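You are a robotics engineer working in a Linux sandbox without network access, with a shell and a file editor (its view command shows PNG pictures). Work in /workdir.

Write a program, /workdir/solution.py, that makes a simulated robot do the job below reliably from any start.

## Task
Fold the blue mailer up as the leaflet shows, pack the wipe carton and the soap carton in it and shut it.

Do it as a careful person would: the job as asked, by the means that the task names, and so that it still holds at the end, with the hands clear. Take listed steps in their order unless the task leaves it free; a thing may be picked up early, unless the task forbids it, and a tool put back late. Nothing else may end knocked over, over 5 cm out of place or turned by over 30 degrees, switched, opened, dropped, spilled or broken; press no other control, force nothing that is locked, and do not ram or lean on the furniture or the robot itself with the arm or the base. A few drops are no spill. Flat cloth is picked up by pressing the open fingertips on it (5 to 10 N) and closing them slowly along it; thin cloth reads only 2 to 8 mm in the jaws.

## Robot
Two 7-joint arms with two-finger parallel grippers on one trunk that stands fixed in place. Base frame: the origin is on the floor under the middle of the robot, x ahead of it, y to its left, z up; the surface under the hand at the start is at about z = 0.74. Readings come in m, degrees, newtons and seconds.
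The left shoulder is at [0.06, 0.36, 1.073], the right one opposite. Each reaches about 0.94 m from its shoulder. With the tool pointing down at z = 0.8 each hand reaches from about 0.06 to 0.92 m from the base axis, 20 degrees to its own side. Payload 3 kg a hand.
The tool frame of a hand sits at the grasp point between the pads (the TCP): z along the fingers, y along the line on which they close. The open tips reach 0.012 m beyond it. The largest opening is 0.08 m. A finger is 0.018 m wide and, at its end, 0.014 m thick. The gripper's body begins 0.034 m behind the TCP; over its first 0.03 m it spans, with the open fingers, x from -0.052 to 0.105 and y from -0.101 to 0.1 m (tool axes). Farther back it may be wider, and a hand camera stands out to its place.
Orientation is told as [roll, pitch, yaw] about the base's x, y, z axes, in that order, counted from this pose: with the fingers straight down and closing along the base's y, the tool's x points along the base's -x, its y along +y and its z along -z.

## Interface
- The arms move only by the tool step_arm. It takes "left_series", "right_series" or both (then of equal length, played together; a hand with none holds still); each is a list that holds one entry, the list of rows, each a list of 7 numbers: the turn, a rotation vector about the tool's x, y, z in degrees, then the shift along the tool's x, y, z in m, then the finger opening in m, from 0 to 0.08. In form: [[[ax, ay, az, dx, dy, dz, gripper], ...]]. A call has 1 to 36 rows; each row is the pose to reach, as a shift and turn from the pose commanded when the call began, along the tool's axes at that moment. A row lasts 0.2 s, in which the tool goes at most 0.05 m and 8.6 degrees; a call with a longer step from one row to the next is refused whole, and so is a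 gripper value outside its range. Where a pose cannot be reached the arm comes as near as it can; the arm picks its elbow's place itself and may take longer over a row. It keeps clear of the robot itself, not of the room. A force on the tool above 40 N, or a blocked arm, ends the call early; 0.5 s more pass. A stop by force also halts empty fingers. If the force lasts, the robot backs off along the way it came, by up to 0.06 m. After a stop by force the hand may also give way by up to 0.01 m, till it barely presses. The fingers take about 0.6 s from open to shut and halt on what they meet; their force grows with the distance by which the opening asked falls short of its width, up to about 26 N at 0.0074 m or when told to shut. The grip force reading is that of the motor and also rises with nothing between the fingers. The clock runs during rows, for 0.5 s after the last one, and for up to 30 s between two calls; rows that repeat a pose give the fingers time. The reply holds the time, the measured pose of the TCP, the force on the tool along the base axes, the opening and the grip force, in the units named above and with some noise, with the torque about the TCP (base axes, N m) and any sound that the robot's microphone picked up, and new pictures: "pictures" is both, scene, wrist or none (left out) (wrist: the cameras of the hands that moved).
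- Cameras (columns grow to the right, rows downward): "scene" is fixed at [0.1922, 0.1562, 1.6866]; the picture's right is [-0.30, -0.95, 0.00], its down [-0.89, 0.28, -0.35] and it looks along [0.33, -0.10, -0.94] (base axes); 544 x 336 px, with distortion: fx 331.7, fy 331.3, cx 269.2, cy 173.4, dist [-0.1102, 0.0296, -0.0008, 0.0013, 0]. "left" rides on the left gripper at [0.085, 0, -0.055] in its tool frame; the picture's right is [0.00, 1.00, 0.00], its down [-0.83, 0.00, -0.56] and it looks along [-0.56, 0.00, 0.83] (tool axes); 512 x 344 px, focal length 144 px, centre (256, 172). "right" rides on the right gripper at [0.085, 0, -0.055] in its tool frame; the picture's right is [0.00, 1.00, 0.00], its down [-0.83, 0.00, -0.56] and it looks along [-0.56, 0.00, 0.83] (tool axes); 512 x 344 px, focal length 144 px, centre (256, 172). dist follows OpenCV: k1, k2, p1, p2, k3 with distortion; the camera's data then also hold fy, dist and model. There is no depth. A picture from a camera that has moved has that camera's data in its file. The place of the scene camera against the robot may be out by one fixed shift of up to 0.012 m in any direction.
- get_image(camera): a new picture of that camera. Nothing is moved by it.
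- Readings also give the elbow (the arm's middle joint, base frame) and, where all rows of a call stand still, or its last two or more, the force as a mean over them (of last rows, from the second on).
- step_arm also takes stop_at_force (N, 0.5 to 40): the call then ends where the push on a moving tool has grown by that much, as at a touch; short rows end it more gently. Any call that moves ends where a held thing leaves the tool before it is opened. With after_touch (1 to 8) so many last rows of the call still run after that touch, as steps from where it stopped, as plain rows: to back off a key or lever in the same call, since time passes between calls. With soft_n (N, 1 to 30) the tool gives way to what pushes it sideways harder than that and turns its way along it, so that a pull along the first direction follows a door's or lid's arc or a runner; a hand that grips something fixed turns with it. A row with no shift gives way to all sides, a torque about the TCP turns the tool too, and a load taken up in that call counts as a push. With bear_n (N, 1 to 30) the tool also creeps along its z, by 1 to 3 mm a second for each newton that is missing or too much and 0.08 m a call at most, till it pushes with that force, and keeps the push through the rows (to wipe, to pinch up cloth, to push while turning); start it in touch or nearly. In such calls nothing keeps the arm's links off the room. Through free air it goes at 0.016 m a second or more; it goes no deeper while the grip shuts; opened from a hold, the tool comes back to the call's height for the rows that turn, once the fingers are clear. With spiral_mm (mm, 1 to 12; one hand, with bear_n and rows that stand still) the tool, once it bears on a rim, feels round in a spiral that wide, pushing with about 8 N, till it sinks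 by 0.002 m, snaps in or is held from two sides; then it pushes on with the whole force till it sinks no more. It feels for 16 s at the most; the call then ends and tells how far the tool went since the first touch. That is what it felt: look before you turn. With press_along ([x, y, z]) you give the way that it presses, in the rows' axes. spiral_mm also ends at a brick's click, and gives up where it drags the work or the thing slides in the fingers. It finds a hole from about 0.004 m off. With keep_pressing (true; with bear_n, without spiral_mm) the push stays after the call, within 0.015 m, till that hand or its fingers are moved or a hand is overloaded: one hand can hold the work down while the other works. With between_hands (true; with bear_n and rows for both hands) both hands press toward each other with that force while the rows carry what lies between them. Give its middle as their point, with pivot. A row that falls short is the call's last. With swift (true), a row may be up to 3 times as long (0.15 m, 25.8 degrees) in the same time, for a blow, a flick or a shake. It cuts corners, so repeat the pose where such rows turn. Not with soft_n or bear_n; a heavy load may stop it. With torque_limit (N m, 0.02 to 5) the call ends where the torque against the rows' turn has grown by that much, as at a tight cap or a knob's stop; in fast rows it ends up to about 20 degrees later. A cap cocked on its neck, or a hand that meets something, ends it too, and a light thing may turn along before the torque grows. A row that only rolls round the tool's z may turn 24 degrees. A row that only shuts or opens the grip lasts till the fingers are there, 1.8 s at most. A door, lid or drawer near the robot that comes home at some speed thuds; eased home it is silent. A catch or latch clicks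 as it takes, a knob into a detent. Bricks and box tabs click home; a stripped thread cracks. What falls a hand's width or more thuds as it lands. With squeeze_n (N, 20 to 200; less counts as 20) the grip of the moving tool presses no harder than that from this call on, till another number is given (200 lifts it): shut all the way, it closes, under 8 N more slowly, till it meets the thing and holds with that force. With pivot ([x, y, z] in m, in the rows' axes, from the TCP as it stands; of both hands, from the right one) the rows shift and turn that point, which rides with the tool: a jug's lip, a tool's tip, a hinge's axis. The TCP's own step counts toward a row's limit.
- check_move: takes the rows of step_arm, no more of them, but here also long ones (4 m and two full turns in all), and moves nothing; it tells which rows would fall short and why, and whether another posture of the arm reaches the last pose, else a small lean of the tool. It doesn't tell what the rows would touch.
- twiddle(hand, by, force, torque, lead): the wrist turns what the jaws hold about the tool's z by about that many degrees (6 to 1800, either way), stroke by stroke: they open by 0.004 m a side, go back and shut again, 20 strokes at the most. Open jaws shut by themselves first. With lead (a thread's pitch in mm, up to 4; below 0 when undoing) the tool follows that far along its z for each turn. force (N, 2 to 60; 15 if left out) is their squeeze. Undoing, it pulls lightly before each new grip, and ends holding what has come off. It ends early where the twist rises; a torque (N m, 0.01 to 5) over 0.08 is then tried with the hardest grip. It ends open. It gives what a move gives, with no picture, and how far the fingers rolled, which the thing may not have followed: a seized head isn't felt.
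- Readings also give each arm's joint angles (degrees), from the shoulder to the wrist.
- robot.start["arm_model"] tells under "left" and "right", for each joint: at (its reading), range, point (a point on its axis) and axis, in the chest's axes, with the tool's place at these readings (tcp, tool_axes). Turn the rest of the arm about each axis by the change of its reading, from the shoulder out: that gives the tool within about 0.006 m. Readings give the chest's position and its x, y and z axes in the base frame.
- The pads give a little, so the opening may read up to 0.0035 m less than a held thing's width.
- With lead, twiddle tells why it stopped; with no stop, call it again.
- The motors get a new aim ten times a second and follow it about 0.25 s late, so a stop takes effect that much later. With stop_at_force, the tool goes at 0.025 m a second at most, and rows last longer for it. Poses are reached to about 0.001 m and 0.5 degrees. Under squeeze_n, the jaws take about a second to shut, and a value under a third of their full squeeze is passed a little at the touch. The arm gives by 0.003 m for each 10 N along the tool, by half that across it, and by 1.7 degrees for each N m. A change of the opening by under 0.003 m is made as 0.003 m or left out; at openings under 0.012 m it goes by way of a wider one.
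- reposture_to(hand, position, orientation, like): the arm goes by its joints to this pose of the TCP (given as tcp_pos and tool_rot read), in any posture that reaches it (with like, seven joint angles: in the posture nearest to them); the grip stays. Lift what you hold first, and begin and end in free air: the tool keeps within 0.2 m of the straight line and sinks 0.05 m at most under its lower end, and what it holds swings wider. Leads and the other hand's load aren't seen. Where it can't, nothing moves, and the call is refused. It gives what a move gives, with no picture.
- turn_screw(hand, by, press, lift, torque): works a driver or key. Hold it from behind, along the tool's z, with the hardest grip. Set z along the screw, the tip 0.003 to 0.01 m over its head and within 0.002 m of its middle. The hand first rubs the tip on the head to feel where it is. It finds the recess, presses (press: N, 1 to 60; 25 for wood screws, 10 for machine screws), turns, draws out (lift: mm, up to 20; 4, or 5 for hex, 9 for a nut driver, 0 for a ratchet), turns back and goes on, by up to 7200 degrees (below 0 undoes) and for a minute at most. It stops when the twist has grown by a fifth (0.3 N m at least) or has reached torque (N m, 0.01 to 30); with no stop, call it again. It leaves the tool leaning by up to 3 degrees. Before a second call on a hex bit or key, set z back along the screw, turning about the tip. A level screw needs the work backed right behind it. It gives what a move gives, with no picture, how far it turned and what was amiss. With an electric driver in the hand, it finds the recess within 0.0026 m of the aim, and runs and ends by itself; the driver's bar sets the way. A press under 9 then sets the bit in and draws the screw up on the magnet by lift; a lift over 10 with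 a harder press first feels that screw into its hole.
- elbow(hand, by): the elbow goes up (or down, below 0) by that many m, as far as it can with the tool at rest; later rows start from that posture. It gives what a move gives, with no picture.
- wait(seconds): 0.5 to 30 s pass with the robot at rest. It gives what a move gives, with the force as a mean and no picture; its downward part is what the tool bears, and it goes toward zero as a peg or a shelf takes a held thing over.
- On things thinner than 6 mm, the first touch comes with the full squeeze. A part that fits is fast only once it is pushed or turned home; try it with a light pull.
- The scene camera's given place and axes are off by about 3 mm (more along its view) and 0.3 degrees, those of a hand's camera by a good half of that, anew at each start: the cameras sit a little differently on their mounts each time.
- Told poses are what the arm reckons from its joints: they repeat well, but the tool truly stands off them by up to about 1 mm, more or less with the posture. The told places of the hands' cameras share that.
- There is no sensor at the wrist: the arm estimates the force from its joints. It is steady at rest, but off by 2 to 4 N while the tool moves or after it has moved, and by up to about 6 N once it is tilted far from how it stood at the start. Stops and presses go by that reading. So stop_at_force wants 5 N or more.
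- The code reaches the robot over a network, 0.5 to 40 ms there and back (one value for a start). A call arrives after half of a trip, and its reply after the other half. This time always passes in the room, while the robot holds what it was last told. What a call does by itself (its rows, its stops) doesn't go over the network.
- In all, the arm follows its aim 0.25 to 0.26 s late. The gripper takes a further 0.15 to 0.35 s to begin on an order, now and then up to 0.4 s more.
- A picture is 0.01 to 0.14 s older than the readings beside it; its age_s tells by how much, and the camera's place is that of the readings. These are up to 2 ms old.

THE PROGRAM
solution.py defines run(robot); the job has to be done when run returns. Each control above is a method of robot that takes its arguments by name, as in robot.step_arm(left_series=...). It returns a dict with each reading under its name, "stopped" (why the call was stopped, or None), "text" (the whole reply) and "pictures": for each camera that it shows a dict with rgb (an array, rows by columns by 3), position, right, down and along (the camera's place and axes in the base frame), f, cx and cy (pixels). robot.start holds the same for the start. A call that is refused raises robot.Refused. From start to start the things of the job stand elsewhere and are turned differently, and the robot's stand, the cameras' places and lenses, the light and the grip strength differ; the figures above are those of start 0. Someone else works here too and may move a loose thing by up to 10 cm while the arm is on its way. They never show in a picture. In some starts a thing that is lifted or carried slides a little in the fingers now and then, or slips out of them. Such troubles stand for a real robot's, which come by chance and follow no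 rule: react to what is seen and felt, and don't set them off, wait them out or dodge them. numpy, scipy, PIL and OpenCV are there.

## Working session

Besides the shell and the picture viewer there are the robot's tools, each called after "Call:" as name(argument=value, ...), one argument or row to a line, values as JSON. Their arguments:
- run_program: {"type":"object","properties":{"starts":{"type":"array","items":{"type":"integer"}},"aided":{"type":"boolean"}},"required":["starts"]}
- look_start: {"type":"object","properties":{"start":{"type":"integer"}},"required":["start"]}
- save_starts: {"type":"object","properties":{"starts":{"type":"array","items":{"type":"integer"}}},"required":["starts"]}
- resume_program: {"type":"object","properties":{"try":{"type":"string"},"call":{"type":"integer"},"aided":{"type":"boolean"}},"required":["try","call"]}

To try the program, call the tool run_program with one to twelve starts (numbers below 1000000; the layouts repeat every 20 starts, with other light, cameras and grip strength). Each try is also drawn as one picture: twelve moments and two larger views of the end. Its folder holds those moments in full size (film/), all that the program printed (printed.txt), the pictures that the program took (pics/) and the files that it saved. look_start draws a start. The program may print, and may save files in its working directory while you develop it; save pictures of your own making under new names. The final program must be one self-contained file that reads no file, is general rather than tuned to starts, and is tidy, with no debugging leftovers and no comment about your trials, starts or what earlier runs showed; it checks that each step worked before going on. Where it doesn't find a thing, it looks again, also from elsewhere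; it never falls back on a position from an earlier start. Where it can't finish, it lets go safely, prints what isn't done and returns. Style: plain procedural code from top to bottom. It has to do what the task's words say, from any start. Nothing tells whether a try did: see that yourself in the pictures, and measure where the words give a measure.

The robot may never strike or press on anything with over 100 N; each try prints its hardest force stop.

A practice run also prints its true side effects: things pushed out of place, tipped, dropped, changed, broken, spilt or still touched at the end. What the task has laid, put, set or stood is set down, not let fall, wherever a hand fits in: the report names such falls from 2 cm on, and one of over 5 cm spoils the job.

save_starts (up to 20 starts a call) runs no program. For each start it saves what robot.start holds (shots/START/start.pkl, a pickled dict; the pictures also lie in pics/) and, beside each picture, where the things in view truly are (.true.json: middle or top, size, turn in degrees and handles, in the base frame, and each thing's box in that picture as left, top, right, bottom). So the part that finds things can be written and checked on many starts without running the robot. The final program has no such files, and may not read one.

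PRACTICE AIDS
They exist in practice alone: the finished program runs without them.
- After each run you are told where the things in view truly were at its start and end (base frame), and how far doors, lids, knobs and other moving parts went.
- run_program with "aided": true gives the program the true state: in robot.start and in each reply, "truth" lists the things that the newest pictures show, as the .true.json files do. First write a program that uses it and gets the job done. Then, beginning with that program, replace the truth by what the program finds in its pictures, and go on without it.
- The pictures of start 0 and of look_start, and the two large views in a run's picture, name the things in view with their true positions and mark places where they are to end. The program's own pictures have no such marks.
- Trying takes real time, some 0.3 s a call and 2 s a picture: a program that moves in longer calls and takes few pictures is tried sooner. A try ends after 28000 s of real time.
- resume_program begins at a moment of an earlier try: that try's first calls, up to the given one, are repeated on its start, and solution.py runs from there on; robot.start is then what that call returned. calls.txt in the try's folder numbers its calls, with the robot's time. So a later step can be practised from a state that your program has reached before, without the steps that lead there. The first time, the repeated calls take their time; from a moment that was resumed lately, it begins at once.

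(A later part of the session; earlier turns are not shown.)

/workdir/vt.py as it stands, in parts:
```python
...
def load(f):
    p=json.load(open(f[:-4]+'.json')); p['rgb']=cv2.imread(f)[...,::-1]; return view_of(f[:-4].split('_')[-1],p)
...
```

```bash
cd /workdir && cat core.py main.py
```

```text
# ---------------------------------------------------------------- moving

def hands_of(side):
    """The hand that works on this side of the mailer, and the one that holds the mailer meanwhile."""
    return HANDS if side > 0 else HANDS[::-1]


def measured(hand):
    """The TCP and the tool's axes as last read."""
    return 1000 * np.array(S["last"][hand + "_tcp_pos"]), turn("xyz", S["last"][hand + "_tool_rot"]) @ DOWN


def opening(hand):
    return 1000 * S["last"][hand + "_width"]


def pose(point, heading=0, lean=0, roll=0, gap=0, at=(0, 0, 0), side=1, step=40):
    """TCP, tool axes, opening and way per row that put the point `at` of the fingertips on `point` of the mailer's frame.

    At heading 0 the hand's camera is on the robot's side; lean tilts the hand toward its camera."""
    axes = S["axes"] @ turn("ZYX", [side * heading, -lean, side * roll]) @ DOWN
    place = S["origin"] + S["axes"] @ (np.array(point, float) * [1, side, 1])
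    return place - axes @ [at[0], side * at[1], TIP - at[2]], axes, gap, step


def route(points, side, gap=0, step=8):
    """Poses from rows of u, v, z, heading, lean and roll."""
    return [pose(p[:3], *p[3:], gap=gap, side=side, step=step) for p in points]


def between(keys):
    """These rows of numbers, filled in so that none changes by more than 4 from one row to the next."""
    return [keys[0]] + [key for start, end in zip(keys, keys[1:])
                        for key in np.linspace(start, end, int(np.abs(np.subtract(start, end)).max() / 4) + 2)[1:]]


def dwell(poses, seconds):
    return poses + poses[-1:] * int(5 * seconds)


def above(where, way=80):
    return where[0] + [0, 0, way], where[1], where[2], 40


def back_off(hand, way=80):
    """The pose reached by drawing the hand straight back from where it is."""
    place, axes, gap = S[hand]
    return place - way * axes[:, 2], axes, gap, 25


def pushing(hand, where, force):
    """The pose `where`, aimed so far beyond a touch that the arm's give makes this force (in the mailer's axes)."""
    outward = (where[0] - SHOULDERS[hand]) * [1, 1, 0]
    outward /= np.linalg.norm(outward)
    force = S["axes"] @ force
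    give = force * [0.43, 0.43, 0.38] + 0.13 * (outward * force[2] + np.array([0, 0, outward @ force]))
    return (where[0] + give, *where[1:])


def attitude(hand, axes):
    """Heading, pitch and roll of a tool, with the heading inside the range of that hand's wrist."""
    angles = Rot.from_matrix(axes @ DOWN).as_euler("ZYX", degrees=True)
    middle = -85 if hand == "left" else 90
    angles[0] = (angles[0] - middle + 180) % 360 + middle - 180
    return angles


def rows_through(hand, poses, start, most=8.3):
    place, angles = start[0], attitude(hand, start[1])
    rows = []
    for goal, axes, gap, step in poses:
        change = attitude(hand, axes) - angles
        samples = Rot.from_euler("ZYX", angles + np.linspace(0, 1, 21)[:, None] * change, degrees=True)
        swing = 20 * np.degrees((samples[:-1].inv() * samples[1:]).magnitude().max())
        count = int(np.ceil(max(1, np.linalg.norm(goal - place) / step - 1e-6, swing / most)))
        for part in np.arange(1, count + 1) / count:
            rows.append((place + (goal - place) * part, turn("ZYX", angles + change * part) @ DOWN, gap))
        place, angles = goal, angles + change
    return rows


def series(hand, rows):
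    place, axes = S[hand][:2]
    return [[np.r_[Rot.from_matrix(axes.T @ a).as_rotvec(degrees=True), axes.T @ (p - place) / 1000, gap / 1000].tolist()
             for p, a, gap in rows]]


def move(paths, jolts=3, slack=20):
    """Take each hand through its poses. After a jolt go on gently; a lasting stop or a pose out of reach is trouble."""
    rows = {hand: rows_through(hand, paths.get(hand, []), S[hand]) or [S[hand]] for hand in HANDS}
    count = max(map(len, rows.values()))
    rows = {hand: r + r[-1:] * (count - len(r)) for hand, r in rows.items()}
    for first in range(0, count, 36):
        reply = S["last"] = S["robot"].step_arm(**{hand + "_series": series(hand, rows[hand][first:first + 36]) for hand in paths})
        S["clicks"] += (reply.get("heard") or "").count("click")
        stop = re.search(r"row (\d+)", reply["stopped"] or "")
        reached = min(first + (int(stop[1]) if stop else 36), count) - 1
        for hand in HANDS:
            S[hand] = rows[hand][reached]
            if reply["stopped"] or hand + " hand out of reach" in reply["text"]:
                S[hand] = (*measured(hand), S[hand][2])
        if reply["stopped"]:
            expect(jolts and not re.search("blocked|other arm", reply["stopped"]), reply["stopped"])
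            move({hand: [(*rows[hand][reached], 2)] + [(*row, 15) for row in rows[hand][reached:]] for hand in HANDS}, jolts - 1)
            return
        for hand in HANDS:
            expect(np.linalg.norm(S[hand][0] - rows[hand][reached][0]) < slack, f"the {hand} arm does not get there")


def parked(hand):
    """The pose beside the mailer from which a hand's camera sees it, kept clear of the shoulder."""
    place, *rest = pose((-20, 250, 160), -90, gap=80, side=1 if hand == "left" else -1, step=45)
    place[0] = max(place[0], 400)
    return place, *rest


def park(height=0):
    move({hand: [above(parked(hand), height)] for hand in HANDS}, slack=np.inf)


def get_clear():
    """Let go of whatever the hands hold and take them up and away from the mailer."""
    move({hand: [(*measured(hand), min(opening(hand) + 20, 80), 2)] for hand in HANDS})
    for hand in HANDS:
        back = back_off(hand, 50)
        move({hand: [back, above(back, max(S["table"] + 290 - back[0][2], 0)), above(parked(hand), 120)]}, slack=np.inf)


# ---------------------------------------------------------------- postures of the arms

def arm(hand, joints):
    """For these joint angles: the TCP, the tool's axes, the Jacobian, and points in elbow, forearm and wrist."""
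    model = S["robot"].start["arm_model"][hand]
    axes, shift = np.array(S["last"]["chest axes"]).T, np.array(S["last"]["chest position"])
    points, ways = [], []
    for point, way, change in zip(np.array(model["point"]), np.array(model["axis"]), np.radians(joints - model["at"])):
        points.append(axes @ point + shift)
        ways.append(axes @ way)
        spin = cv2.Rodrigues(way * change)[0]
        axes, shift = axes @ spin, shift + axes @ (point - spin @ point)
    tcp = axes @ model["tcp"] + shift
    jacobian = np.hstack([np.cross(ways, tcp - points), ways]).T
    bulk = [points[3], (points[3] + points[5]) / 2, points[5], points[5] + ways[5] * (-0.08 if hand == "left" else 0.08), points[6]]
    return 1000 * tcp, axes @ np.array(model["tool_axes"]).T, jacobian, 1000 * np.array(bulk)


def follow(hand, joints, place, axes, rounds=2):
    """The joint angles that the arm takes on as its tool goes to a pose nearby."""
    for _ in range(rounds):
        tcp, tool, jacobian, _ = arm(hand, joints)
        error = np.r_[(place - tcp) / 1000, cv2.Rodrigues(axes @ tool.T)[0].ravel()]
        change = np.degrees(jacobian.T @ np.linalg.solve(jacobian @ jacobian.T + 1e-5 * np.eye(6), error))
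        joints = joints + change / max(1, np.abs(change).max() / 30)
    return joints


def rehearse(hand, joints, poses, others):
    """How much room an arm keeps, on its way through these poses, from its limits, its shoulder, the lid and the other arm."""
    low, high = np.array(S["robot"].start["arm_model"][hand]["range"]).T
    rooms, trail = [], []
    lid_axes, lid_shift = panel_frames(S["angles"])["lid"]
    for place, axes, _ in rows_through(hand, [(*p[:3], 90) for p in poses], arm(hand, joints)[:2], 16):
        joints = follow(hand, joints, place, axes)
        bulk = arm(hand, joints)[3]
        lid = np.abs(((bulk[:4] - S["origin"]) @ S["axes"] - lid_shift) @ lid_axes - [200, 0, 10]) - [105, 125, 20]
        rooms.append(min(2 * np.min([joints - low, high - joints]), joints[3] - 30, joints[5] + 13,
                         (bulk[0, 1] if hand == "left" else -bulk[0, 1]) / 6, (bulk[0, 2] - 1050) / 3,
                         np.linalg.norm((bulk[2:4] - SHOULDERS[hand]) * [1, 1, 0.8], axis=1).min() / 2 - 100,
                         np.linalg.norm(np.maximum(lid, 0), axis=1).min() - 55,
                         np.linalg.norm(bulk[:4, None] - others, axis=2).min(initial=999) / 2 - 60))
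        trail.append(bulk)
    return min(rooms) + 0.1 * np.mean(rooms), np.vstack(trail)


def choose_postures(paths):
    """The room that the parked arms can keep on these paths, and the joint angles that each has to take on first."""
    others, rooms, postures = np.zeros((0, 3)), [], {}
    for hand, poses in paths.items():
        rest = parked(hand)
        high = above(rest, 150)
        room, trail = rehearse(hand, np.array(S["last"][hand + "_joint angles"]), poses + [rest], others)
        for swing in range(-45, 76, 15) if room < 22 else ():
            guess = np.array([-70 * np.sign(swing), abs(swing), 90 * np.sign(swing), 140, -swing, 50, swing - 75.0])
            joints = follow(hand, guess, *high[:2], 8)
            result = rehearse(hand, joints, [high, rest] + poses + [rest], others)
            if result[0] > room + 2:
                postures[hand], (room, trail) = joints, result
        rooms.append(room)
        others = trail
    return min(rooms), postures


def get_ready(paths):
    """Where the way through these poses needs it, swing an arm's elbow round, high above the table."""
    for hand, joints in choose_postures(paths)[1].items():
        high = above(parked(hand), 150)
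        move({hand: [high]})
        S["last"] = S["robot"].reposture_to(hand=hand, position=(high[0] / 1000).tolist(), like=joints.tolist(),
                                            orientation=Rot.from_matrix(high[1] @ DOWN).as_euler("xyz", degrees=True).tolist())
        move({hand: [parked(hand)]})


# ---------------------------------------------------------------- the job

def find_mailer():
    """Find the flat blank, and let it show how the cameras sit."""
    early = [view_of(camera, picture) for camera, picture in S["robot"].start["pictures"].items()]
    set_box(*MIDDLE)
    search_mailer(early, range(-180, 180, 15))
    if fit_mailer(early, {})[2] < 0.4:
        set_box(*MIDDLE)   # not seen yet: the hands look for it from both sides of the middle
    first = S["origin"]
    look()
    S["table views"] = S["views"] + early
    calibrate(S["table views"] if np.linalg.norm(S["origin"] - first) < 8 else S["views"])


def on_side(angles, mark):
    return {name + mark: angle for name, angle in angles.items()}


EARS = {"front ear": 85, "back ear": 85}
WALL = {"outer": 90, "top": 90, "inner": 90}
# What to do, how, the angles that it leaves, and what has to be seen or heard at least.
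STEPS = [
    ("raise the front wall", raise_front_wall, (), {"front": 32}, {"front": 14}),
    ("crease the front wall", crease_front_wall, (), {"front": 84, "front ear+": 0, "front ear-": 0}, {"front": 72}),
    ("raise the back wall", raise_back_wall, (), {"back": 45, "lid": 0, "tuck": 0}, {"back": 25}),
    ("crease the back wall", crease_back_wall, (), {"back": 75}, {"back": 66}),
    ("fold the left ears", fold_ears, (1,), on_side(EARS, "+"), {"front ear+": 45, "back ear+": 45}),
    ("fold the right ears", fold_ears, (-1,), on_side(EARS, "-"), {"front ear-": 45, "back ear-": 45}),
    ("roll the right wall", roll_side_wall, (-1,), on_side(WALL, "-") | {"front": 90, "back": 89}, {"outer-": 78, "clicks": 2}),
    ("roll the left wall", roll_side_wall, (1,), on_side(WALL, "+"), {"outer+": 78, "clicks": 2}),
    ("pack the wipe carton", pack, ("wipe carton", 34), {}, {"wipe carton": True}),
    ("pack the soap carton", pack, ("soap carton", -34), {}, {"soap carton": True}),
    ("bend the tuck flap", bend_tuck, (), {"tuck": 91}, {"tuck": 60}),
    ("bend the left wing", bend_wing, (1,), {"wing+": 90}, {"wing+": 60}),
    ("bend the right wing", bend_wing, (-1,), {"wing-": 90}, {"wing-": 60}),
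    ("shut the lid", shut_lid, (), {"lid": 90}, {"lid": 86}),
]


def carry_out(what, step, arguments, angles, least):
    """Do a step and look whether it worked; try again if it did not."""
    S["clicks"] = 0
    for failures in range(4):
        S["failures"] = failures
        try:
            step(*arguments)
        except (Trouble, S["robot"].Refused) as trouble:
            print(f"Trying to {what}: {trouble}")
            get_clear()
        look(angles)
        found = S["seen"] | {"clicks": S["clicks"]} | {name: is_packed(name, S["views"]) for name in CARTONS}
        if all(found[name] >= value for name, value in least.items()):
            S["angles"] = S["angles"] | angles
            return
    raise Trouble("it did not work in four tries")


def run(robot):
    S.update(robot=robot, last=robot.start, table=740.0, angles={}, clicks=0, errors=dict.fromkeys(CAMERAS, np.zeros(6)))
    for hand in HANDS:
        S[hand] = (*measured(hand), 80)
    left = list(STEPS)
    try:
        find_mailer()
        while left:
            carry_out(*left[0])
            left.pop(0)
        print("The mailer is folded, packed and shut.")
    except (Trouble, robot.Refused) as trouble:
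        print(f"Stopped: {trouble}. Not done: {', '.join(step[0] for step in left)}.")
```

```bash
cd /workdir && cat head.py card.py vision.py dev.py; cat b.sh
```

```text
"""Fold the blue mailer, pack the wipe carton and the soap carton in it, and shut it.

Lengths are in mm and angles in degrees. The mailer's frame stands on the table under the middle of its base,
with u toward the lid and v to the left. Steps are written for the left hand; side -1 mirrors them.
Folded card springs back, so each crease is folded well past square and held there for a while.
"""
import re
from itertools import product

import cv2
import numpy as np
from scipy.ndimage import binary_propagation, map_coordinates
from scipy.optimize import least_squares
from scipy.spatial.transform import Rotation as Rot

HANDS = ("left", "right")
CAMERAS = (*HANDS, "scene")
SHOULDERS = {"left": (60, 360, 1073), "right": (60, -360, 1073)}
CARTONS = {"wipe carton": (115, 54, 18), "soap carton": (85, 52, 18)}
DOWN = np.diag([-1.0, 1.0, -1.0])   # the tool's axes with the fingers straight down
TIP = 12.0                          # the fingertips reach this far beyond the TCP
MIDDLE = (445, 0, 0)                # x, y and heading at which both arms reach the mailer best
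LEAD = 8.0                          # a carton is held with its middle this far ahead of the fingers
WOOD = (138, 115, 83)               # pictures are balanced so that the table has this colour
MARGIN = 2.0                        # edge points are taken this many pixels outside the card
S = {}                              # the robot, its last reply, the commanded poses and what is known of the things


class Trouble(Exception):
    """A step cannot go on as planned."""


def turn(axes, degrees):
    return Rot.from_euler(axes, degrees, degrees=True).as_matrix()


def expect(condition, complaint):
    if not condition:
        raise Trouble(complaint)


# ---------------------------------------------------------------- the mailer

# The blank, lying flat: parent, a point of the crease, the way from it into the panel, outline.
PANELS = {
    "base": (None, (0, 0), (1, 0), [(-64, -103), (64, -103), (64, 103), (-64, 103)]),
    "front": ("base", (-64, 0), (-1, 0), [(-126.8, -100), (-64, -100), (-64, 100), (-126.8, 100)]),
    "back": ("base", (64, 0), (1, 0), [(64, -100), (127, -100), (127, 100), (64, 100)]),
    "lid": ("back", (127, 0), (1, 0), [(127, -93), (251.5, -93), (251.5, 93), (127, 93)]),
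    "tuck": ("lid", (251.5, 0), (1, 0), [(251.5, -88), (295, -88), (309, -74), (309, 74), (295, 88), (251.5, 88)]),
}
EAR = [(67, 100), (67, 157), (70, 160), (109, 160), (122.8, 135), (125.2, 100)]
for sign, mark in ((1, "+"), (-1, "-")):
    for name, parent, crease, outline in (
            ("front ear", "front", 100, [(-u, v) for u, v in EAR]),
            ("back ear", "back", 100, EAR),
            ("outer", "base", 103, [(-65, 103), (65, 103), (65, 166.3), (-65, 166.3)]),
            ("top", "outer" + mark, 166.3, [(-61, 166.3), (61, 166.3), (61, 173.1), (-61, 173.1)]),
            ("inner", "top" + mark, 173.1, [(-61.4, 173.1), (61.4, 173.1), (58.3, 235.3), (-58.3, 235.3)]),
            ("wing", "lid", 92, [(128, 92), (139, 116), (159.5, 134), (182.4, 146.2), (226, 146.2), (246.5, 92)])):
        PANELS[name + mark] = (parent, (0, sign * crease), (0, sign), [(u, sign * v) for u, v in outline])


def panel_frames(angles):
    """For each panel, the turn and shift that take its points from the flat blank to the folded one."""
    frames = {"base": (np.eye(3), np.array([0, 0, 1.5]))}
    for name, (parent, crease, way, _) in list(PANELS.items())[1:]:
        fold = Rot.from_rotvec(np.array([way[1], -way[0], 0]) * np.radians(angles.get(name, 0))).as_matrix()
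        axes, shift = frames[parent]
        crease = np.array([*crease, 0.0])
        frames[name] = (axes @ fold, shift + axes @ (crease - fold @ crease))
    return frames


def set_box(x, y, heading):
    S["origin"], S["heading"], S["axes"] = np.array([x, y, S["table"]]), heading, turn("z", heading)


def in_box_frame(x, y):
    return (([x, y, 0] - S["origin"]) @ S["axes"])[:2]


# ---------------------------------------------------------------- seeing

def grown(mask, size):
    """A mask without its specks, made wider."""
    clean = cv2.morphologyEx(np.uint8(mask), cv2.MORPH_OPEN, np.ones((3, 3), np.uint8))
    return cv2.dilate(clean, np.ones((size, size), np.uint8)) > 0


def view_of(camera, picture):
    """A picture with masks of the things' colours, and points along the edges where blue card meets the table's wood."""
    rgb = cv2.GaussianBlur(np.float32(picture["rgb"]), (0, 0), 0.7) + 4
    if camera in HANDS:
        rgb = rgb[:int(picture["cy"] + 0.72 * picture["f"])]   # the other rows show the gripper's body
    red, green, blue = np.moveaxis(rgb, -1, 0)
    brown = rgb[(red > 1.3 * blue) & (red > 1.05 * green) & (green > 1.1 * blue) & (blue > 0.55 * green)]
    if len(brown) > 500:   # the table's wood tells the light and the colour cast
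        rgb *= WOOD / np.median(brown[brown[:, 1] >= np.median(brown[:, 1])], axis=0)
    red, green, blue = np.moveaxis(rgb, -1, 0)
    warm, cool = red / green, blue / green
    card = (blue > 1.55 * red) & (cool > 1.18)
    wood = (red > 1.25 * blue) & (cool < 0.92) & (red > 45)
    pale = grown((warm > 0.8) & (warm < 1.12) & (cool > 0.85) & (cool < 1.25) & (green > 50), 1)
    masks = {"table": card | (warm > 1.1) & (warm < 1.38) & (cool > 0.56) & (cool < 0.86),
             "wipe carton": binary_propagation(grown(pale & (blue > 130), 1), mask=pale),
             "soap carton": (warm > 1.2) & (cool > 0.93) & (red > 50)}

    box = np.ones((7, 7), np.uint8)
    level = blue - red - (cv2.dilate(blue - red, box) + cv2.erode(blue - red, box)) / 2
    slope = np.stack(np.gradient(blue - red)[::-1], -1)
    steep = np.linalg.norm(slope, axis=-1)
    found = grown(card, 7) & grown(wood, 7) & (np.abs(level) < 0.5 * steep)
    outward = (level[found] / steep[found] + MARGIN + 0.35) / steep[found]
    edge = np.argwhere(found)[:, ::-1] + 0.5 - outward[:, None] * slope[found]
    return dict(picture, camera=camera, edge=edge[::len(edge) // 400 + 1], masks=masks,
                inland=cv2.distanceTransform(np.uint8(wood), cv2.DIST_L2, 5))


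def photo(camera):
    return view_of(camera, S["robot"].get_image(camera=camera)["pictures"][camera])


def project(view, points):
    """The pixels at which a camera, with its mounting error, sees these points of the base frame."""
    error = S["errors"][view["camera"]]
    seen = (points - 1000 * np.array(view["position"])) @ np.array([view["right"], view["down"], view["along"]]).T
    seen = (seen - error[:3]) @ cv2.Rodrigues(np.radians(error[3:] / 10))[0]
    flat = seen[..., :2] / np.maximum(seen[..., 2:], 5)
    square = np.minimum((flat ** 2).sum(-1, keepdims=True), 2)
    k1, k2 = view.get("dist", (0, 0))[:2]
    return flat * (1 + k1 * square + k2 * square ** 2) * [view["f"], view.get("fy", view["f"])] + [view["cx"], view["cy"]]


def sample(view, image, points):
    """The values that one of a view's images has at these points of the base frame."""
    return map_coordinates(np.float32(image), np.moveaxis(project(view, points)[..., ::-1] - 0.5, -1, 0), float, order=1)


def slabs(place, angles):
    """The corners of every panel in the base frame."""
    axes = turn("z", place[2])
    return [(np.array([(*p, z) for p in PANELS[name][3] for z in (-1.5, 1.5)]) @ fold.T + shift) @ axes.T + [*place[:2], S["table"]]
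            for name, (fold, shift) in panel_frames(angles).items()]


def misfit(views, solids):
    """How far each edge point lies outside the outline of these convex solids, in pixels."""
    misses = []
    for view in views:
        distances = []
        for corners in np.split(project(view, np.vstack(solids)), np.cumsum([len(s) for s in solids])[:-1]):
            hull = corners[cv2.convexHull(np.float32(corners), returnPoints=False)[:, 0]]
            normals = (np.roll(hull, -1, 0) - hull)[:, ::-1] * [1, -1]
            normals /= np.linalg.norm(normals, axis=1, keepdims=True) + 1e-9
            distances.append((normals @ view["edge"].T - (normals * hull).sum(1, keepdims=True)).max(0))
        misses.append(np.min(distances, axis=0) - MARGIN)
    return np.concatenate(misses)


def settle(residuals, guess):
    """The values near a guess that leave the least residuals, stray edge points aside."""
    for scale in (5, 0.8):
        fit = least_squares(lambda x: residuals(guess + 10 * x), np.zeros(len(guess)), loss="cauchy", f_scale=scale, max_nfev=15, ftol=1e-3)
        guess = guess + 10 * fit.x
    return guess


def best_of(residuals, guesses, scale):
    return min(guesses, key=lambda guess: np.log1p((residuals(guess) / scale) ** 2).sum())


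def search_mailer(views, turns):
    """Find the mailer anywhere near where it is thought to be."""
    views = [dict(view, edge=view["edge"][::4]) for view in views]

    def residuals(place):
        return misfit(views, slabs(place, S["angles"]))

    shifts = range(-160, 161, 40)
    places = [settle(residuals, best_of(residuals, np.r_[S["origin"][:2], S["heading"]] + list(product(shifts, shifts, [angle])), 10))
              for angle in turns]
    x, y, heading = best_of(residuals, places, 2)
    set_box(x, y, (heading + 180) % 360 - 180)


def fit_mailer(views, likely, unsure=()):
    """The mailer's place and the angles of its creases that fit these views, and the share of edges that they explain."""
    names = list(dict.fromkeys([*unsure, *likely]))
    expected = np.array([likely.get(name, 0) for name in names], float)
    spread = np.array([120 if name in unsure else 20 for name in names])

    def residuals(values):
        solids = slabs(values[:3], dict(zip(names, values[3:])))
        on_wood = [np.maximum(sample(view, view["inland"], np.vstack(solids)) - 2.5, 0) for view in views]
        return np.concatenate([misfit(views, solids), *on_wood * 3, np.repeat((values[3:] - expected) / spread, 16)])

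    values = settle(residuals, np.r_[S["origin"][:2], S["heading"], expected])
    for k in range(3, 3 + len(unsure)):
        values = best_of(residuals, [np.r_[values[:k], angle, values[k + 1:]] for angle in (values[k], *range(0, 100, 8))], 2)
    values = settle(residuals, values)
    angles = dict(zip(names, values[3:]))
    misses = misfit(views, slabs(values[:3], angles))
    return values[:3], angles, np.sum(np.abs(misses) < 1.5) / max(len(misses), 200)


def calibrate(views):
    """Work out how the cameras sit on their mounts from views of the flat blank, and place the blank exactly."""
    spread = np.repeat([4, 4, 4, 4, 25, 8], 3)

    def residuals(values):
        S["errors"] = dict(zip(CAMERAS, values[3:].reshape(3, 6)))
        return np.r_[misfit(views, slabs(values[:3], {})), np.repeat(values[3:] / spread, 9)]

    values = settle(residuals, np.r_[S["origin"][:2], S["heading"], np.zeros(18)])
    S["errors"] = dict(zip(CAMERAS, values[3:].reshape(3, 6)))
    set_box(*values[:3])


def spot_carton(name, views):
    """The middle and the heading of a carton that lies on the table, or None if no view shows it whole."""
    *size, height = CARTONS[name]
    ticks = np.arange(-480, 480, 1.5)
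    grid = np.stack(np.meshgrid(ticks, ticks, [height]), -1)[:, :, 0] + S["origin"]
    best, least = None, np.inf
    for view in views:
        top = grown(sample(view, view["masks"][name], grid) > 0.5, 1)
        for outline in cv2.findContours(np.uint8(top), cv2.RETR_EXTERNAL, cv2.CHAIN_APPROX_SIMPLE)[0]:
            outline = np.float32(grid[outline[:, 0, 1], outline[:, 0, 0], :2])
            middle, sides, heading = cv2.minAreaRect(outline)
            if sides[0] < sides[1]:
                sides, heading = sides[::-1], heading + 90
            excess = np.subtract(sides, size)
            if excess.min() < -9 or excess.max() > 25 or cv2.contourArea(cv2.convexHull(outline)) < 0.85 * np.prod(sides):
                continue
            axes, middle = turn("z", heading), np.array([*middle, S["table"]])
            to_camera = (1000 * np.array(view["position"]) - middle) @ axes
            ring = [(a * (sides[0] / 2 + 22), b * (sides[1] / 2 + 22), height) for a, b in product((-1, 0, 1), repeat=2) if a or b]
            doubt = np.abs(excess).sum() + np.linalg.norm(to_camera) / 30
            if doubt < least and sample(view, view["masks"]["table"], middle + np.array(ring) @ axes.T).mean() > 0.35:
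                flank = np.clip(excess + 1, 0, height * np.abs(to_camera[:2]) / to_camera[2]) * np.sign(to_camera[:2])
                best, least = np.r_[middle[:2] - axes[:2, :2] @ flank / 2, heading], doubt
    return best


def spot_again(name, spot, view):
    """Where a close view shows a carton. If its outline runs into something behind it, it has to cover its known place."""
    found = spot_carton(name, [view])
    if found is not None:
        return found
    length, width, height = CARTONS[name]
    rim = np.array([(a * (length / 2 - 10), b * (width / 2 - 5), height) for a, b in product((-1, 0, 1), (-1, 1))])
    covered = sample(view, view["masks"][name], rim @ turn("z", spot[2]).T + [*spot[:2], S["table"]])
    expect(covered.min() > 0.3, f"the {name} is no longer where it was")
    return spot


def slid_by(name, hand):
    """How far a held carton sits ahead of its place in the hand, judged by the end that faces the hand's camera."""
    view, (place, axes) = photo(hand), measured(hand)
    shifts = np.arange(-25, 25, 0.5)
    strip = np.stack(np.meshgrid(CARTONS[name][0] / 2 - LEAD - shifts, range(-22, 23, 4), [TIP + 6]), -1)[:, :, 0]
    return shifts[np.argmax(sample(view, view["masks"][name], place + strip @ axes.T).mean(axis=0) > 0.5)]


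def on_table(points):
    """Which of these points of the base frame were seen to lie on the bare table or on the mailer."""
    return np.max([sample(view, view["masks"]["table"], points) for view in S["table views"]], axis=0) > 0.5


def is_packed(name, views):
    """Whether a carton's colour shows on the floor of the mailer."""
    floor = np.array(list(product(range(-40, 41, 4), range(-72, 73, 4), [21]))) @ S["axes"].T + S["origin"]
    return sum(sample(view, view["masks"][name], floor).mean() > 0.07 for view in views) >= 2


def room_from_cartons(points):
    """The least distance along the table from these points to a carton."""
    return min([np.linalg.norm(np.maximum(np.abs((points - [x, y, 0]) @ turn("z", heading)) - np.divide(CARTONS[name], 2), 0)[:, :2], axis=1).min()
                for name, (x, y, heading) in S["cartons"].items()], default=999)


def judge_folds(views, hoped):
    """The fit with the hoped-for angles, unless other angles of those creases explain the views clearly better."""
    fits = [fit_mailer(views, S["angles"] | hoped)]
    for guess in (hoped, {name: 0.55 * angle for name, angle in hoped.items()}, {}) if hoped else ():
        fits.append(fit_mailer(views, S["angles"] | guess, [name for name in hoped if hoped[name]]))
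    return next(fit for fit in fits if fit[2] > max(other[2] for other in fits) - 0.03)


def look(hoped=None):
    """Find the mailer and the cartons, from higher up if need be. `hoped` holds angles that a step was to leave."""
    hoped = hoped or {}
    first = 160 if hoped.get("tuck") else 0   # from lower down a bent tuck flap is out of view
    for height in (first, 100, 180):
        park(height)
        S["views"] = views = [photo(camera) for camera in CAMERAS]
        if height != first:
            search_mailer(views, range(-45, 46, 15) if S["angles"] else range(-180, 180, 15))
        if height:
            park()
        if not S["angles"] and not hoped:
            calibrate(views)
        place, S["seen"], share = judge_folds(views, hoped)
        if share > 0.6:
            set_box(*place)
            S["cartons"] = {name: spot for name in CARTONS if (spot := spot_carton(name, views)) is not None}
            return
    raise Trouble("the mailer cannot be made out in the pictures")


def check_place(hand):
    """Make sure, with this hand's camera and the fixed one, that nobody has moved the mailer."""
    (x, y, heading), _, share = fit_mailer([photo(hand), photo("scene")], S["seen"])
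    expect(share > 0.35 and np.hypot(*in_box_frame(x, y)) < 6 and abs(heading - S["heading"]) < 3.5, "the mailer has moved")


# ---------------- development aids
import pickle, sys, time
np.set_printoptions(precision=1, suppress=True, linewidth=200)
TR = {}; LOG = []; N = [0]; STATES = {}; RESUME = None; UNTIL = 99; FAKE = False
SHORT={'front':'fw','back':'bw','lid':'l','tuck':'tf'}
for m,n in (('+','l'),('-','r')):
    for a,b in (('front ear','fe'),('back ear','be'),('outer','ow'),('top','wt'),('inner','iw'),('wing','lw')): SHORT[a+m]=n+b
def note(r):
    for t in r.get('truth', []):
        n = t['name']
        if 'now' in t: TR[''.join(w[0] for w in n.split()[2:])] = t['now']
        else: TR[n] = t
class Spy:
    def __init__(s, robot): s.r = robot; s.start = robot.start; s.Refused = robot.Refused
    def __getattr__(s, name):
        def call(**k):
            N[0] += 1
            r = getattr(s.r, name)(**k); note(r)
            f = sys._getframe(1); w = []
            while f and f.f_code.co_name != 'carry_out': w.append(f.f_code.co_name + ':%d' % f.f_lineno); f = f.f_back
            if name != 'get_image':
                LOG.append(dict(n=N[0], name=name, k=k, w=w, r={k: v for k, v in r.items() if k != 'pictures'}, c={h: S[h] for h in HANDS}, o=S['origin'], a=S['axes'], tr=dict(TR)))
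                extra = [l for l in r['text'].splitlines() if not l.startswith(('t:', 'left_', 'right_', 'chest', 'left joints', 'right joints', 'pictures', 'stops so', 'truth'))]
                if extra and extra != ['heard: click, click']: print(' !%d' % N[0], ' '.join(extra).replace('(the readings are from after the stop)','').replace('the force on the tool passed its limit','F').replace('; the commanded pose is now the measured one','')[:130])
            return r
        return call
_look, _carry, _run, _find = look, carry_out, run, find_mailer
NOTES = []; _slid = slid_by
def slid_by(name, hand):
    r = _slid(name, hand); print('slid', r, end=' '); return r
def look(hoped=None):
    _look(hoped); o = []
    if 'blue mailer' in TR:
        t = TR['blue mailer']; o += ['e', np.r_[S['origin'][:2], S['heading']] - [*(1000*np.array(t['centre'][:2])), t['yaw']+90]]
    NOTES.append(' '.join(map(str, ['  ', N[0], np.round(np.r_[S['origin'][:2], S['heading']]).astype(int), *o, *['%s %.0f/%.0f' % (SHORT[k], S['seen'][k], TR.get(SHORT[k], np.nan)) for k in hoped or {} if k in S['seen']], 'q%.2f' % fit_mailer(S['views'], S['seen'])[2], 'c%d' % len(S['cartons'])])))
def carry_out(what, *a):
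    i = [s[0] for s in ALL].index(what)
    STATES[i] = dict(call=N[0], step=i, box=[*map(float, S['origin'][:2]), float(S['heading'])], angles=S['angles'], errors={k: v.tolist() for k, v in S['errors'].items()})
    if i >= UNTIL: raise SystemError
    NOTES.append('%d %s @%d t%.0f' % (i, what.replace(' the', ''), N[0], S['last']['t']))
    if FAKE and i in FAKE:
        d = np.random.default_rng(i + N[0]); b = d.uniform(0, 6.28); r = d.uniform(30, 100)
        set_box(*(S['origin'][:2] + r * np.array([np.cos(b), np.sin(b)])), S['heading'] + d.uniform(-12, 12)); print(i, '%.0f@%.0f' % (r, np.degrees(b)), end=' ')
    _carry(what, *a)
def find_mailer():
    if not RESUME: return _find()
    N[0] = RESUME['call']; S['angles'] = RESUME['angles']; S['errors'] = {k: np.array(v) for k, v in RESUME['errors'].items()}; set_box(*RESUME['box'])
    look(); S['table views'] = S['views']
ALL = list(STEPS)
def run(robot):
    robot.start.setdefault('arm_model', {'left': {'at': [9.05, 0.97, 6.12, 127.7, -0.14, 51.32, 15.28], 'range': [[-164.0, 164.0], [-99.0, 99.0], [-164.0, 164.0], [6.0, 174.0], [-164.0, 164.0], [-33.0, 179.0], [-209.0, 119.0]], 'point': [[0.06, 0.36, 0.0], [0.06, 0.36, 0.0], [0.0653, 0.3592, 0.316], [0.1449, 0.3376, 0.3146], [0.484, 0.2453, 0.1391], [0.484, 0.2453, 0.1391], [0.5689, 0.2222, 0.0321]], 'axis': [[0.0, 0.0, -1.0], [0.1573, 0.9875, 0.0], [-0.0168, 0.0027, -0.9999], [0.2616, 0.9652, -0.0018], [-0.7533, 0.2054, 0.6247], [0.2631, 0.9648, 0.0001], [-0.0003, 0.0, 1.0]], 'slides': [False, False, False, False, False, False, False], 'tcp': [0.5689, 0.2222, -0.0679], 'tool_axes': [[-1.0, -0.0005, -0.0003], [-0.0005, 1.0, 0.0], [0.0003, 0.0, -1.0]]}, 'right': {'at': [5.62, -0.67, 4.88, 119.41, 0.06, 61.19, 10.48], 'range': [[-164.0, 164.0], [-99.0, 99.0], [-164.0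, 164.0], [6.0, 174.0], [-164.0, 164.0], [-33.0, 179.0], [-209.0, 119.0]], 'point': [[0.06, -0.36, 0.0], [0.06, -0.36, 0.0], [0.0563, -0.3604, 0.316], [0.1374, -0.3453, 0.3169], [0.5075, -0.2768, 0.2046], [0.5075, -0.2768, 0.2046], [0.5941, -0.2608, 0.0977]], 'axis': [[0.0, 0.0, 1.0], [-0.098, 0.9952, 0.0], [-0.0116, -0.0011, 0.9999], [-0.1823, 0.9832, -0.001], [0.8621, 0.1594, -0.481], [-0.1818, 0.9833, -0.0001], [0.001, 0.0001, -1.0]], 'slides': [False, False, False, False, False, False, False], 'tcp': [0.5943, -0.2608, -0.0023], 'tool_axes': [[-1.0, 0.0001, -0.001], [0.0, 1.0, 0.0001], [0.001, 0.0001, -1.0]]}})
    if RESUME: del STEPS[:RESUME['step']]
    note(robot.start)
    try: _run(Spy(robot)); l = TR.get('l'); S['robot'].wait(seconds=30); photo('scene'); print('lid', l, TR.get('l'))
    except SystemError: pass
    finally: pickle.dump((LOG, STATES), open('log.pkl', 'wb')); open('notes.txt', 'w').write('\n'.join(NOTES))
#!/bin/bash
# usage: b.sh [until] [run step]
cd /workdir && cat head.py card.py core.py vision.py steps.py main.py > prog.py && cat prog.py dev.py > solution.py
echo "UNTIL = ${1:-99}" >> solution.py
[ -n "$2" ] && python3 -c "
import pickle,glob,sys
d=glob.glob('runs/$2*')[0]; s=pickle.load(open(d+'/log.pkl','rb'))[1][$3]; print('RESUME =',s); print(d,'call',s['call'],file=sys.stderr)" >> solution.py
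python3 -m py_compile solution.py
```

```bash
cd /workdir && ls runs | tail -14; cat lg.py; cat runs/065_start262/printed.txt; cat runs/065_start262/notes.txt | head -60; sed -n 245,260p runs/065_start262/calls.txt
```

```text
064_start249
064_start255
065_start241
065_start260
065_start262
065_start263
065_start265
065_start266
065_start267
065_start270
065_start271
065_start272
065_start274
065_start276
"""lg.py RUN first last keys : per-call log"""
import pickle,sys,glob,numpy as np
from scipy.spatial.transform import Rotation as Rot
d=sorted(glob.glob('runs/%s*'%sys.argv[1]))[-1]; L=pickle.load(open(d+'/log.pkl','rb'))[0]; f=lambda v,p=0:','.join('%.*f'%(p,x) for x in v)
for e in L:
    if not int(sys.argv[2])<=e['n']<=int(sys.argv[3]): continue
    r=e['r']; A=e['a'].T; o=[e['n'],[w for w in e['w'] if not w.startswith('move')][0][-13:]]
    for h in('left','right'):
        if h+'_series' in e['k']:
            row=e['k'][h+'_series'][0][-1]; c=e['c'][h]; aim=c[0]+c[1]@row[3:6]*1000; p=1000*np.array(r[h+'_tcp_pos']); R=Rot.from_euler('xyz',r[h+'_tool_rot'],degrees=True).as_matrix()
            o+=[h[0].upper()+f(A@(p-12*R[:,2]-e['o'])),'e'+f(A@(p-aim),1),'F'+f(A@r[h+'_ft_force']),'w%.1f'%(1000*r[h+'_width'])]
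    for k in sys.argv[4:]:
        n={'box':'blue mailer','wipe':'wipe carton','soap':'soap carton'}.get(k)
        if n and n in e['tr']: t=e['tr'][n]; o.append('%s %s %.0f t%s'%(k,f(A@(1000*np.array(t['centre'])-e['o'])),t['yaw']+90*(k=='box')-np.degrees(np.arctan2(A[0,1],A[0,0])),t.get('tilt')))
        elif not n: o.append('%s=%s'%(k,e['tr'].get(k)))
    print(*o,r.get('heard') or '')
 !252 heard: crack
Trying to pack the wipe carton: the wipe carton is not in the hand
Trying to pack the wipe carton: the wipe carton is not in the hand
Trying to pack the wipe carton: the wipe carton is not in the hand
Trying to pack the wipe carton: the wipe carton is not in the hand
Stopped: it did not work in four tries. Not done: pack the wipe carton, pack the soap carton, bend the tuck flap, bend the left wing, bend the right wing, shut the lid.
lid 0.4 0.4
   4 [414  47   0] e [ 0.5 -2.5 -0.5] q0.96 c2
0 raise front wall @4 t9
   31 [413  48   1] e [-0.2 -0.2 -0.2] fw 28/27 q0.95 c2
1 crease front wall @31 t59
   53 [415  48   0] e [-0.3  0.2  0.3] fw 85/83 lfe -4/-4 rfe -3/-4 q0.96 c2
2 raise back wall @53 t114
   82 [414  48   1] e [-0.2 -0.3 -0.3] bw 43/42 l 0/1 tf 0/-0 q0.96 c2
3 crease back wall @82 t173
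   97 [425   1   0] e [0.2 0.2 0.4] q0.97 c2
   116 [425   0   0] e [-0.  -0.6  0.4] bw 77/76 q0.95 c2
4 fold left ears @116 t245
   137 [426   1   0] e [-0.2 -0.3 -0.1] lfe 84/83 lbe 89/83 q0.95 c2
5 fold right ears @137 t293
   155 [426   0   0] e [-0.  -0.5  0.1] rfe 86/82 rbe 88/82 q0.96 c2
6 roll right wall @155 t336
   193 [431  11   1] e [ 0.8 -1.3  0.6] row 90/90 rwt 91/88 riw 90/91 fw 90/88 bw 91/90 q0.95 c2
7 roll left wall @193 t416
   205 [426   1   1] e [ 0.  -1.2  0.7] q0.95 c2
   240 [427  -5   1] e [ 0.1 -0.5  0.2] low 88/90 lwt 90/89 liw 90/90 q0.90 c2
8 pack wipe carton @240 t511
   259 [427  -4   1] e [ 0.1 -0.1  0.2] q0.90 c2
   275 [427  -4   1] e [ 0.1 -0.1  0.2] q0.91 c2
   294 [427  -4   1] e [-0.1 -0.2  0.1] q0.91 c2
   310 [427  -4   1] e [-0.1 -0.4  0.2] q0.90 c2245 526.6 s step_arm
246 526.6 s get_image
247 527.7 s step_arm
248 527.7 s get_image
249 528.6 s step_arm
250 528.6 s get_image
251 530.2 s step_arm
252 531.8 s step_arm
253 533.0 s step_arm
254 537.5 s step_arm
255 539.0 s step_arm
256 540.2 s step_arm
257 540.2 s get_image
258 540.3 s get_image
259 540.3 s get_image
260 544.5 s step_arm
```

```bash
cd /workdir && python3 lg.py 065_start262 243 270 wipe; python3 - <<'E'
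import pickle,glob
for d in sorted(glob.glob('runs/06[345]*')):
    L=pickle.load(open(d+'/log.pkl','rb'))[0]
    o=[]
    mx=0
    for e in L:
        for h in('left','right'):
            mx=max(mx,e['r'][h+'_gripper_force'])
            if any(w.startswith('carry:') for w in e['w']) and h+'_series' in e['k']:
                o.append('%s%.1f/%.0f'%(h[0],1000*e['r'][h+'_width'],e['r'][h+'_gripper_force']))
    print(d[5:],'max',mx,*o[:9])
L=pickle.load(open('runs/065_start262/log.pkl','rb'))[0]
for e in L:
    if e['n'] in(251,252,253): print(e['r']['text'][:900]); print(e['tr'].get('wipe carton'))
E
```

```text
243 get_ready:282 L-20,250,160 e0.5,-0.0,0.4 F2,0,-1 w80.0 wipe 203,256,9 3 t0 
244 pack:923 L196,274,130 e0.5,-0.3,0.2 F1,1,1 w80.0 wipe 203,256,9 3 t0 
245 pack:925 L196,255,110 e-0.0,0.9,-0.4 F1,1,-0 w80.0 wipe 203,256,9 3 t0 
247 pack:925 L195,255,60 e-0.4,-0.3,0.0 F-1,0,-0 w80.0 wipe 203,256,9 3 t0 
249 pack:925 L195,256,32 e0.0,0.2,-0.2 F-2,0,-1 w80.0 wipe 203,256,9 3 t0 
251 pack:930 L195,255,7 e0.6,-0.2,0.5 F-1,1,-1 w80.0 wipe 203,256,9 3 t0 
252 carry:918 L195,256,6 e0.6,-0.1,0.4 F-1,1,-1 w47.9 wipe 203,256,9 4 t0 crack
253 get_clear:205 L195,256,6 e0.0,0.0,0.0 F-1,1,-1 w67.8 R-23,-247,160 e0.0,0.0,0.0 F-1,-2,-2 w79.8 wipe 203,256,9 4 t0 
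254 get_clear:208 L-20,250,280 e0.1,0.2,-0.2 F-0,-1,1 w79.8 wipe 203,256,9 4 t0 
255 get_clear:208 R-20,-250,280 e0.1,-0.2,-0.1 F0,-1,-1 w79.8 wipe 203,256,9 4 t0 
256 park:200 L-19,250,160 e0.6,0.2,0.1 F1,0,1 w79.8 R-20,-249,160 e-0.3,0.5,0.4 F-1,-1,0 w79.8 wipe 203,256,9 4 t0 
260 pack:923 L195,274,130 e0.3,-0.3,0.0 F1,-1,0 w79.8 wipe 203,256,9 4 t0 
261 pack:925 L195,256,111 e0.5,0.2,0.5 F2,-1,-1 w79.8 wipe 203,256,9 4 t0 
263 pack:925 L196,254,60 e0.5,-0.3,0.3 F-0,-1,-0 w79.8 wipe 203,256,9 4 t0 
265 pack:925 L195,254,32 e-0.0,-0.3,0.1 F-0,0,1 w79.8 wipe 203,256,9 4 t0 
267 pack:930 L196,255,6 e0.3,0.0,-0.2 F0,2,1 w79.8 wipe 203,256,9 4 t0 
268 carry:918 L196,255,6 e0.2,-0.4,-0.2 F0,2,1 w47.9 wipe 203,255,9 4 t0 
269 get_clear:205 L196,255,6 e-0.1,0.0,0.0 F-0,2,1 w67.8 R-20,-250,160 e0.0,0.0,0.1 F-1,-1,-1 w79.8 wipe 203,256,9 4 t0 
270 get_clear:208 L-20,250,280 e-0.1,-0.2,-0.1 F-0,1,-3 w79.8 wipe 203,256,9 4 t0 
063_start232 max 26.6 l52.4/26 l52.4/26 l52.4/26 r51.5/26 r51.5/26 r51.5/26
063_start233 max 25.7 l52.4/24 l52.4/25 l52.4/25 r51.6/25 r51.6/25 r51.6/25
063_start234 max 38.8 l51.7/37 l51.7/37 l51.7/37 r51.3/38 r51.3/38 r51.3/38
063_start236 max 23.7 l52.5/23 l52.5/23 l52.5/22 r51.4/23 r51.4/23 r51.4/23
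063_start237 max 24.6 l52.4/24 l52.4/24 l52.4/24 r51.6/24 r51.6/24 r51.6/24
063_start239 max 44.0 l50.2/39 l50.2/39 l50.2/39 r51.2/43 r51.2/43 r51.2/43
064_start239 max 43.7 l51.2/42 l51.2/42 l51.2/42 r51.2/43 r51.2/42 r51.2/43
064_start241 max 22.9 l52.5/22 l52.5/22 l52.5/22 r51.8/22 r51.8/22 r51.8/22
064_start244 max 38.6 l51.4/38 l51.8/38 l51.8/38 r51.4/37 r51.4/38 r51.4/38
064_start248 max 29.8 l52.3/29 l52.3/29 l52.3/29 r51.5/29 r51.5/28 r51.5/29
064_start249 max 34.6 l52.0/33 l52.0/33 l52.0/33 r51.6/34 r51.6/34 r51.6/34
064_start255 max 23.8 l52.4/23 l52.4/22 l52.4/23 r51.7/23 r51.7/23 r51.7/23
065_start241 max 22.5 l52.5/22 l52.5/22 l52.5/22 r51.4/22 r51.4/22 r51.4/22
065_start260 max 27.0 l52.4/26 l52.4/26 l52.4/26 r51.5/26 r51.5/26 r51.5/25
065_start262 max 45.7 l47.9/41 l47.9/45 l47.7/44 l47.7/45
065_start263 max 25.7 l52.5/24 l52.5/24 l52.5/25 r51.7/25 r51.7/25 r51.7/25
065_start265 max 28.6 l52.1/28 l52.1/28 l52.1/28 r51.5/28 r51.5/28 r51.5/28
065_start266 max 36.9 l51.9/35 l51.9/35 l51.9/36 r51.5/36 r51.5/36 r51.5/36
065_start267 max 24.6 l52.2/24 l52.2/24 l52.2/25 r51.6/24 r51.6/24 r51.6/24 r51.6/24 r51.6/24 r51.6/24
065_start270 max 44.5 l49.4/39 l49.4/38 l49.4/38 r51.5/44 r51.5/44 r51.5/44
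065_start271 max 30.8 l52.2/30 l52.2/30 l52.2/30 r51.5/30 r51.5/30 r51.5/30
065_start272 max 23.6 l52.4/23 l52.0/22 l52.0/22
065_start274 max 44.8 l49.9/40 l49.9/40 l49.9/40 r51.5/44 r51.5/43 r51.5/44
065_start276 max 41.5 l51.7/41 l0.0/30 l51.8/40 l51.8/41 l51.8/41 r51.4/41 r51.4/41 r51.4/41
t: 530.2
left_tcp_pos: [0.6168, 0.2548, 0.7585]
left_tool_rot: [-0.1, -0.1, 4.9]
left_ft_force: [-1.5, 0.7, -0.7]
left_moment: [0.03, 0.08, 0.09]
left_width: 0.08
left_gripper_force: 0.0
left_joint angles: [8.8, 35.1, 1.7, 121.4, -2.1, 23.5, 17.0]
left_elbow: [0.306, 0.32, 1.284]
right_tcp_pos: [0.4091, -0.2517, 0.9124]
right_tool_rot: [0.0, -0.1, 90.7]
right_ft_force: [-1.2, -2.3, -2.0]
right_moment: [0.29, -0.19, 0.04]
right_width: 0.0798
right_gripper_force: 0.0
right_joint angles: [131.0, 39.1, -106.0, 157.8, 53.2, 49.3, -111.0]
right_elbow: [0.001, -0.1711, 1.3331]
left joints allow a turn about the tool's z of: [260.0, -140.0]
chest position: [-0.0001, -0.0002, 1.073]
chest axes: [[1.0, 0.0, 0.0001], [0.0, 1.0, 0.0], [-0.0001, 0.0, 1.0]]
{'name': 'wipe carton', 'centre': [0.625, 0.256, 0.749], 'size': [0.115, 0.054, 0.018], 'yaw': 4.0, 'tilt': 0, 'foot_top_z': [0.74, 0.758]}
t: 531.8
left_tcp_pos: [0.6168, 0.2549, 0.7584]
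left_tool_rot: [-0.1, -0.1, 4.9]
left_ft_force: [-1.4, 0.8, -0.8]
left_mean force: [-1.45, 0.79, -0.77]
left_moment: [0.03, 0.08, 0.09]
left_width: 0.0479
left_gripper_force: 41.4
left_joint angles: [8.8, 35.1, 1.7, 121.4, -2.2, 23.4, 17.1]
left_elbow: [0.306, 0.32, 1.284]
right_tcp_pos: [0.4091, -0.2516, 0.9124]
right_tool_rot: [0.0, -0.1, 90.7]
right_ft_force: [-1.0, -2.3, -2.3]
right_mean force: [-0.98, -2.38, -2.25]
right_moment: [0.29, -0.18, 0.03]
right_width: 0.0798
right_gripper_force: 0.0
right_joint angles: [131.0, 39.1, -106.0, 157.8, 53.2, 49.3, -111.0]
right_elbow: [0.001, -0.1711, 1.3331]
left joints allow a turn about the tool's z of: [260.0, -140.0]
chest position: [0.0, -0.0002, 1.073]
chest axes: [[1.0, 0.0, 0.0], [0.0, 1.0, 0.0], [0.0, 0.0, 1.0]]
heard: crack
{'name': 'wipe carton', 'centre': [0.625, 0.256, 0.749], 'size': [0.115, 0.054, 0.018], 'yaw': 5.0, 'tilt': 0, 'foot_top_z': [0.74, 0.758]}
t: 533.0
left_tcp_pos: [0.6168, 0.2549, 0.7584]
left_tool_rot: [-0.1, -0.1, 4.9]
left_ft_force: [-1.3, 0.7, -0.8]
left_moment: [0.02, 0.11, 0.09]
left_width: 0.0678
left_gripper_force: 0.1
left_joint angles: [8.8, 35.1, 1.7, 121.4, -2.2, 23.4, 17.1]
left_elbow: [0.306, 0.32, 1.284]
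right_tcp_pos: [0.4091, -0.2516, 0.9124]
right_tool_rot: [0.0, -0.1, 90.7]
right_ft_force: [-1.0, -2.5, -2.2]
right_moment: [0.31, -0.17, 0.03]
right_width: 0.0798
right_gripper_force: 0.0
right_joint angles: [131.0, 39.1, -106.0, 157.8, 53.2, 49.3, -111.0]
right_elbow: [0.001, -0.1711, 1.3331]
left joints allow a turn about the tool's z of: [260.0, -140.0]
right joints allow a turn about the tool's z of: [240.0, -120.0]
chest position: [0.0, -0.0002, 1.073]
chest axes: [[1.0, 0.0, 0.0], [0.0, 1.0, 0.0], [0.0, 0.0, 1.0]]
{'name': 'wipe carton', 'centre': [0.625, 0.256, 0.749], 'size': [0.115, 0.054, 0.018], 'yaw': 5.0, 'tilt': 0, 'foot_top_z': [0.74, 0.758]}
```

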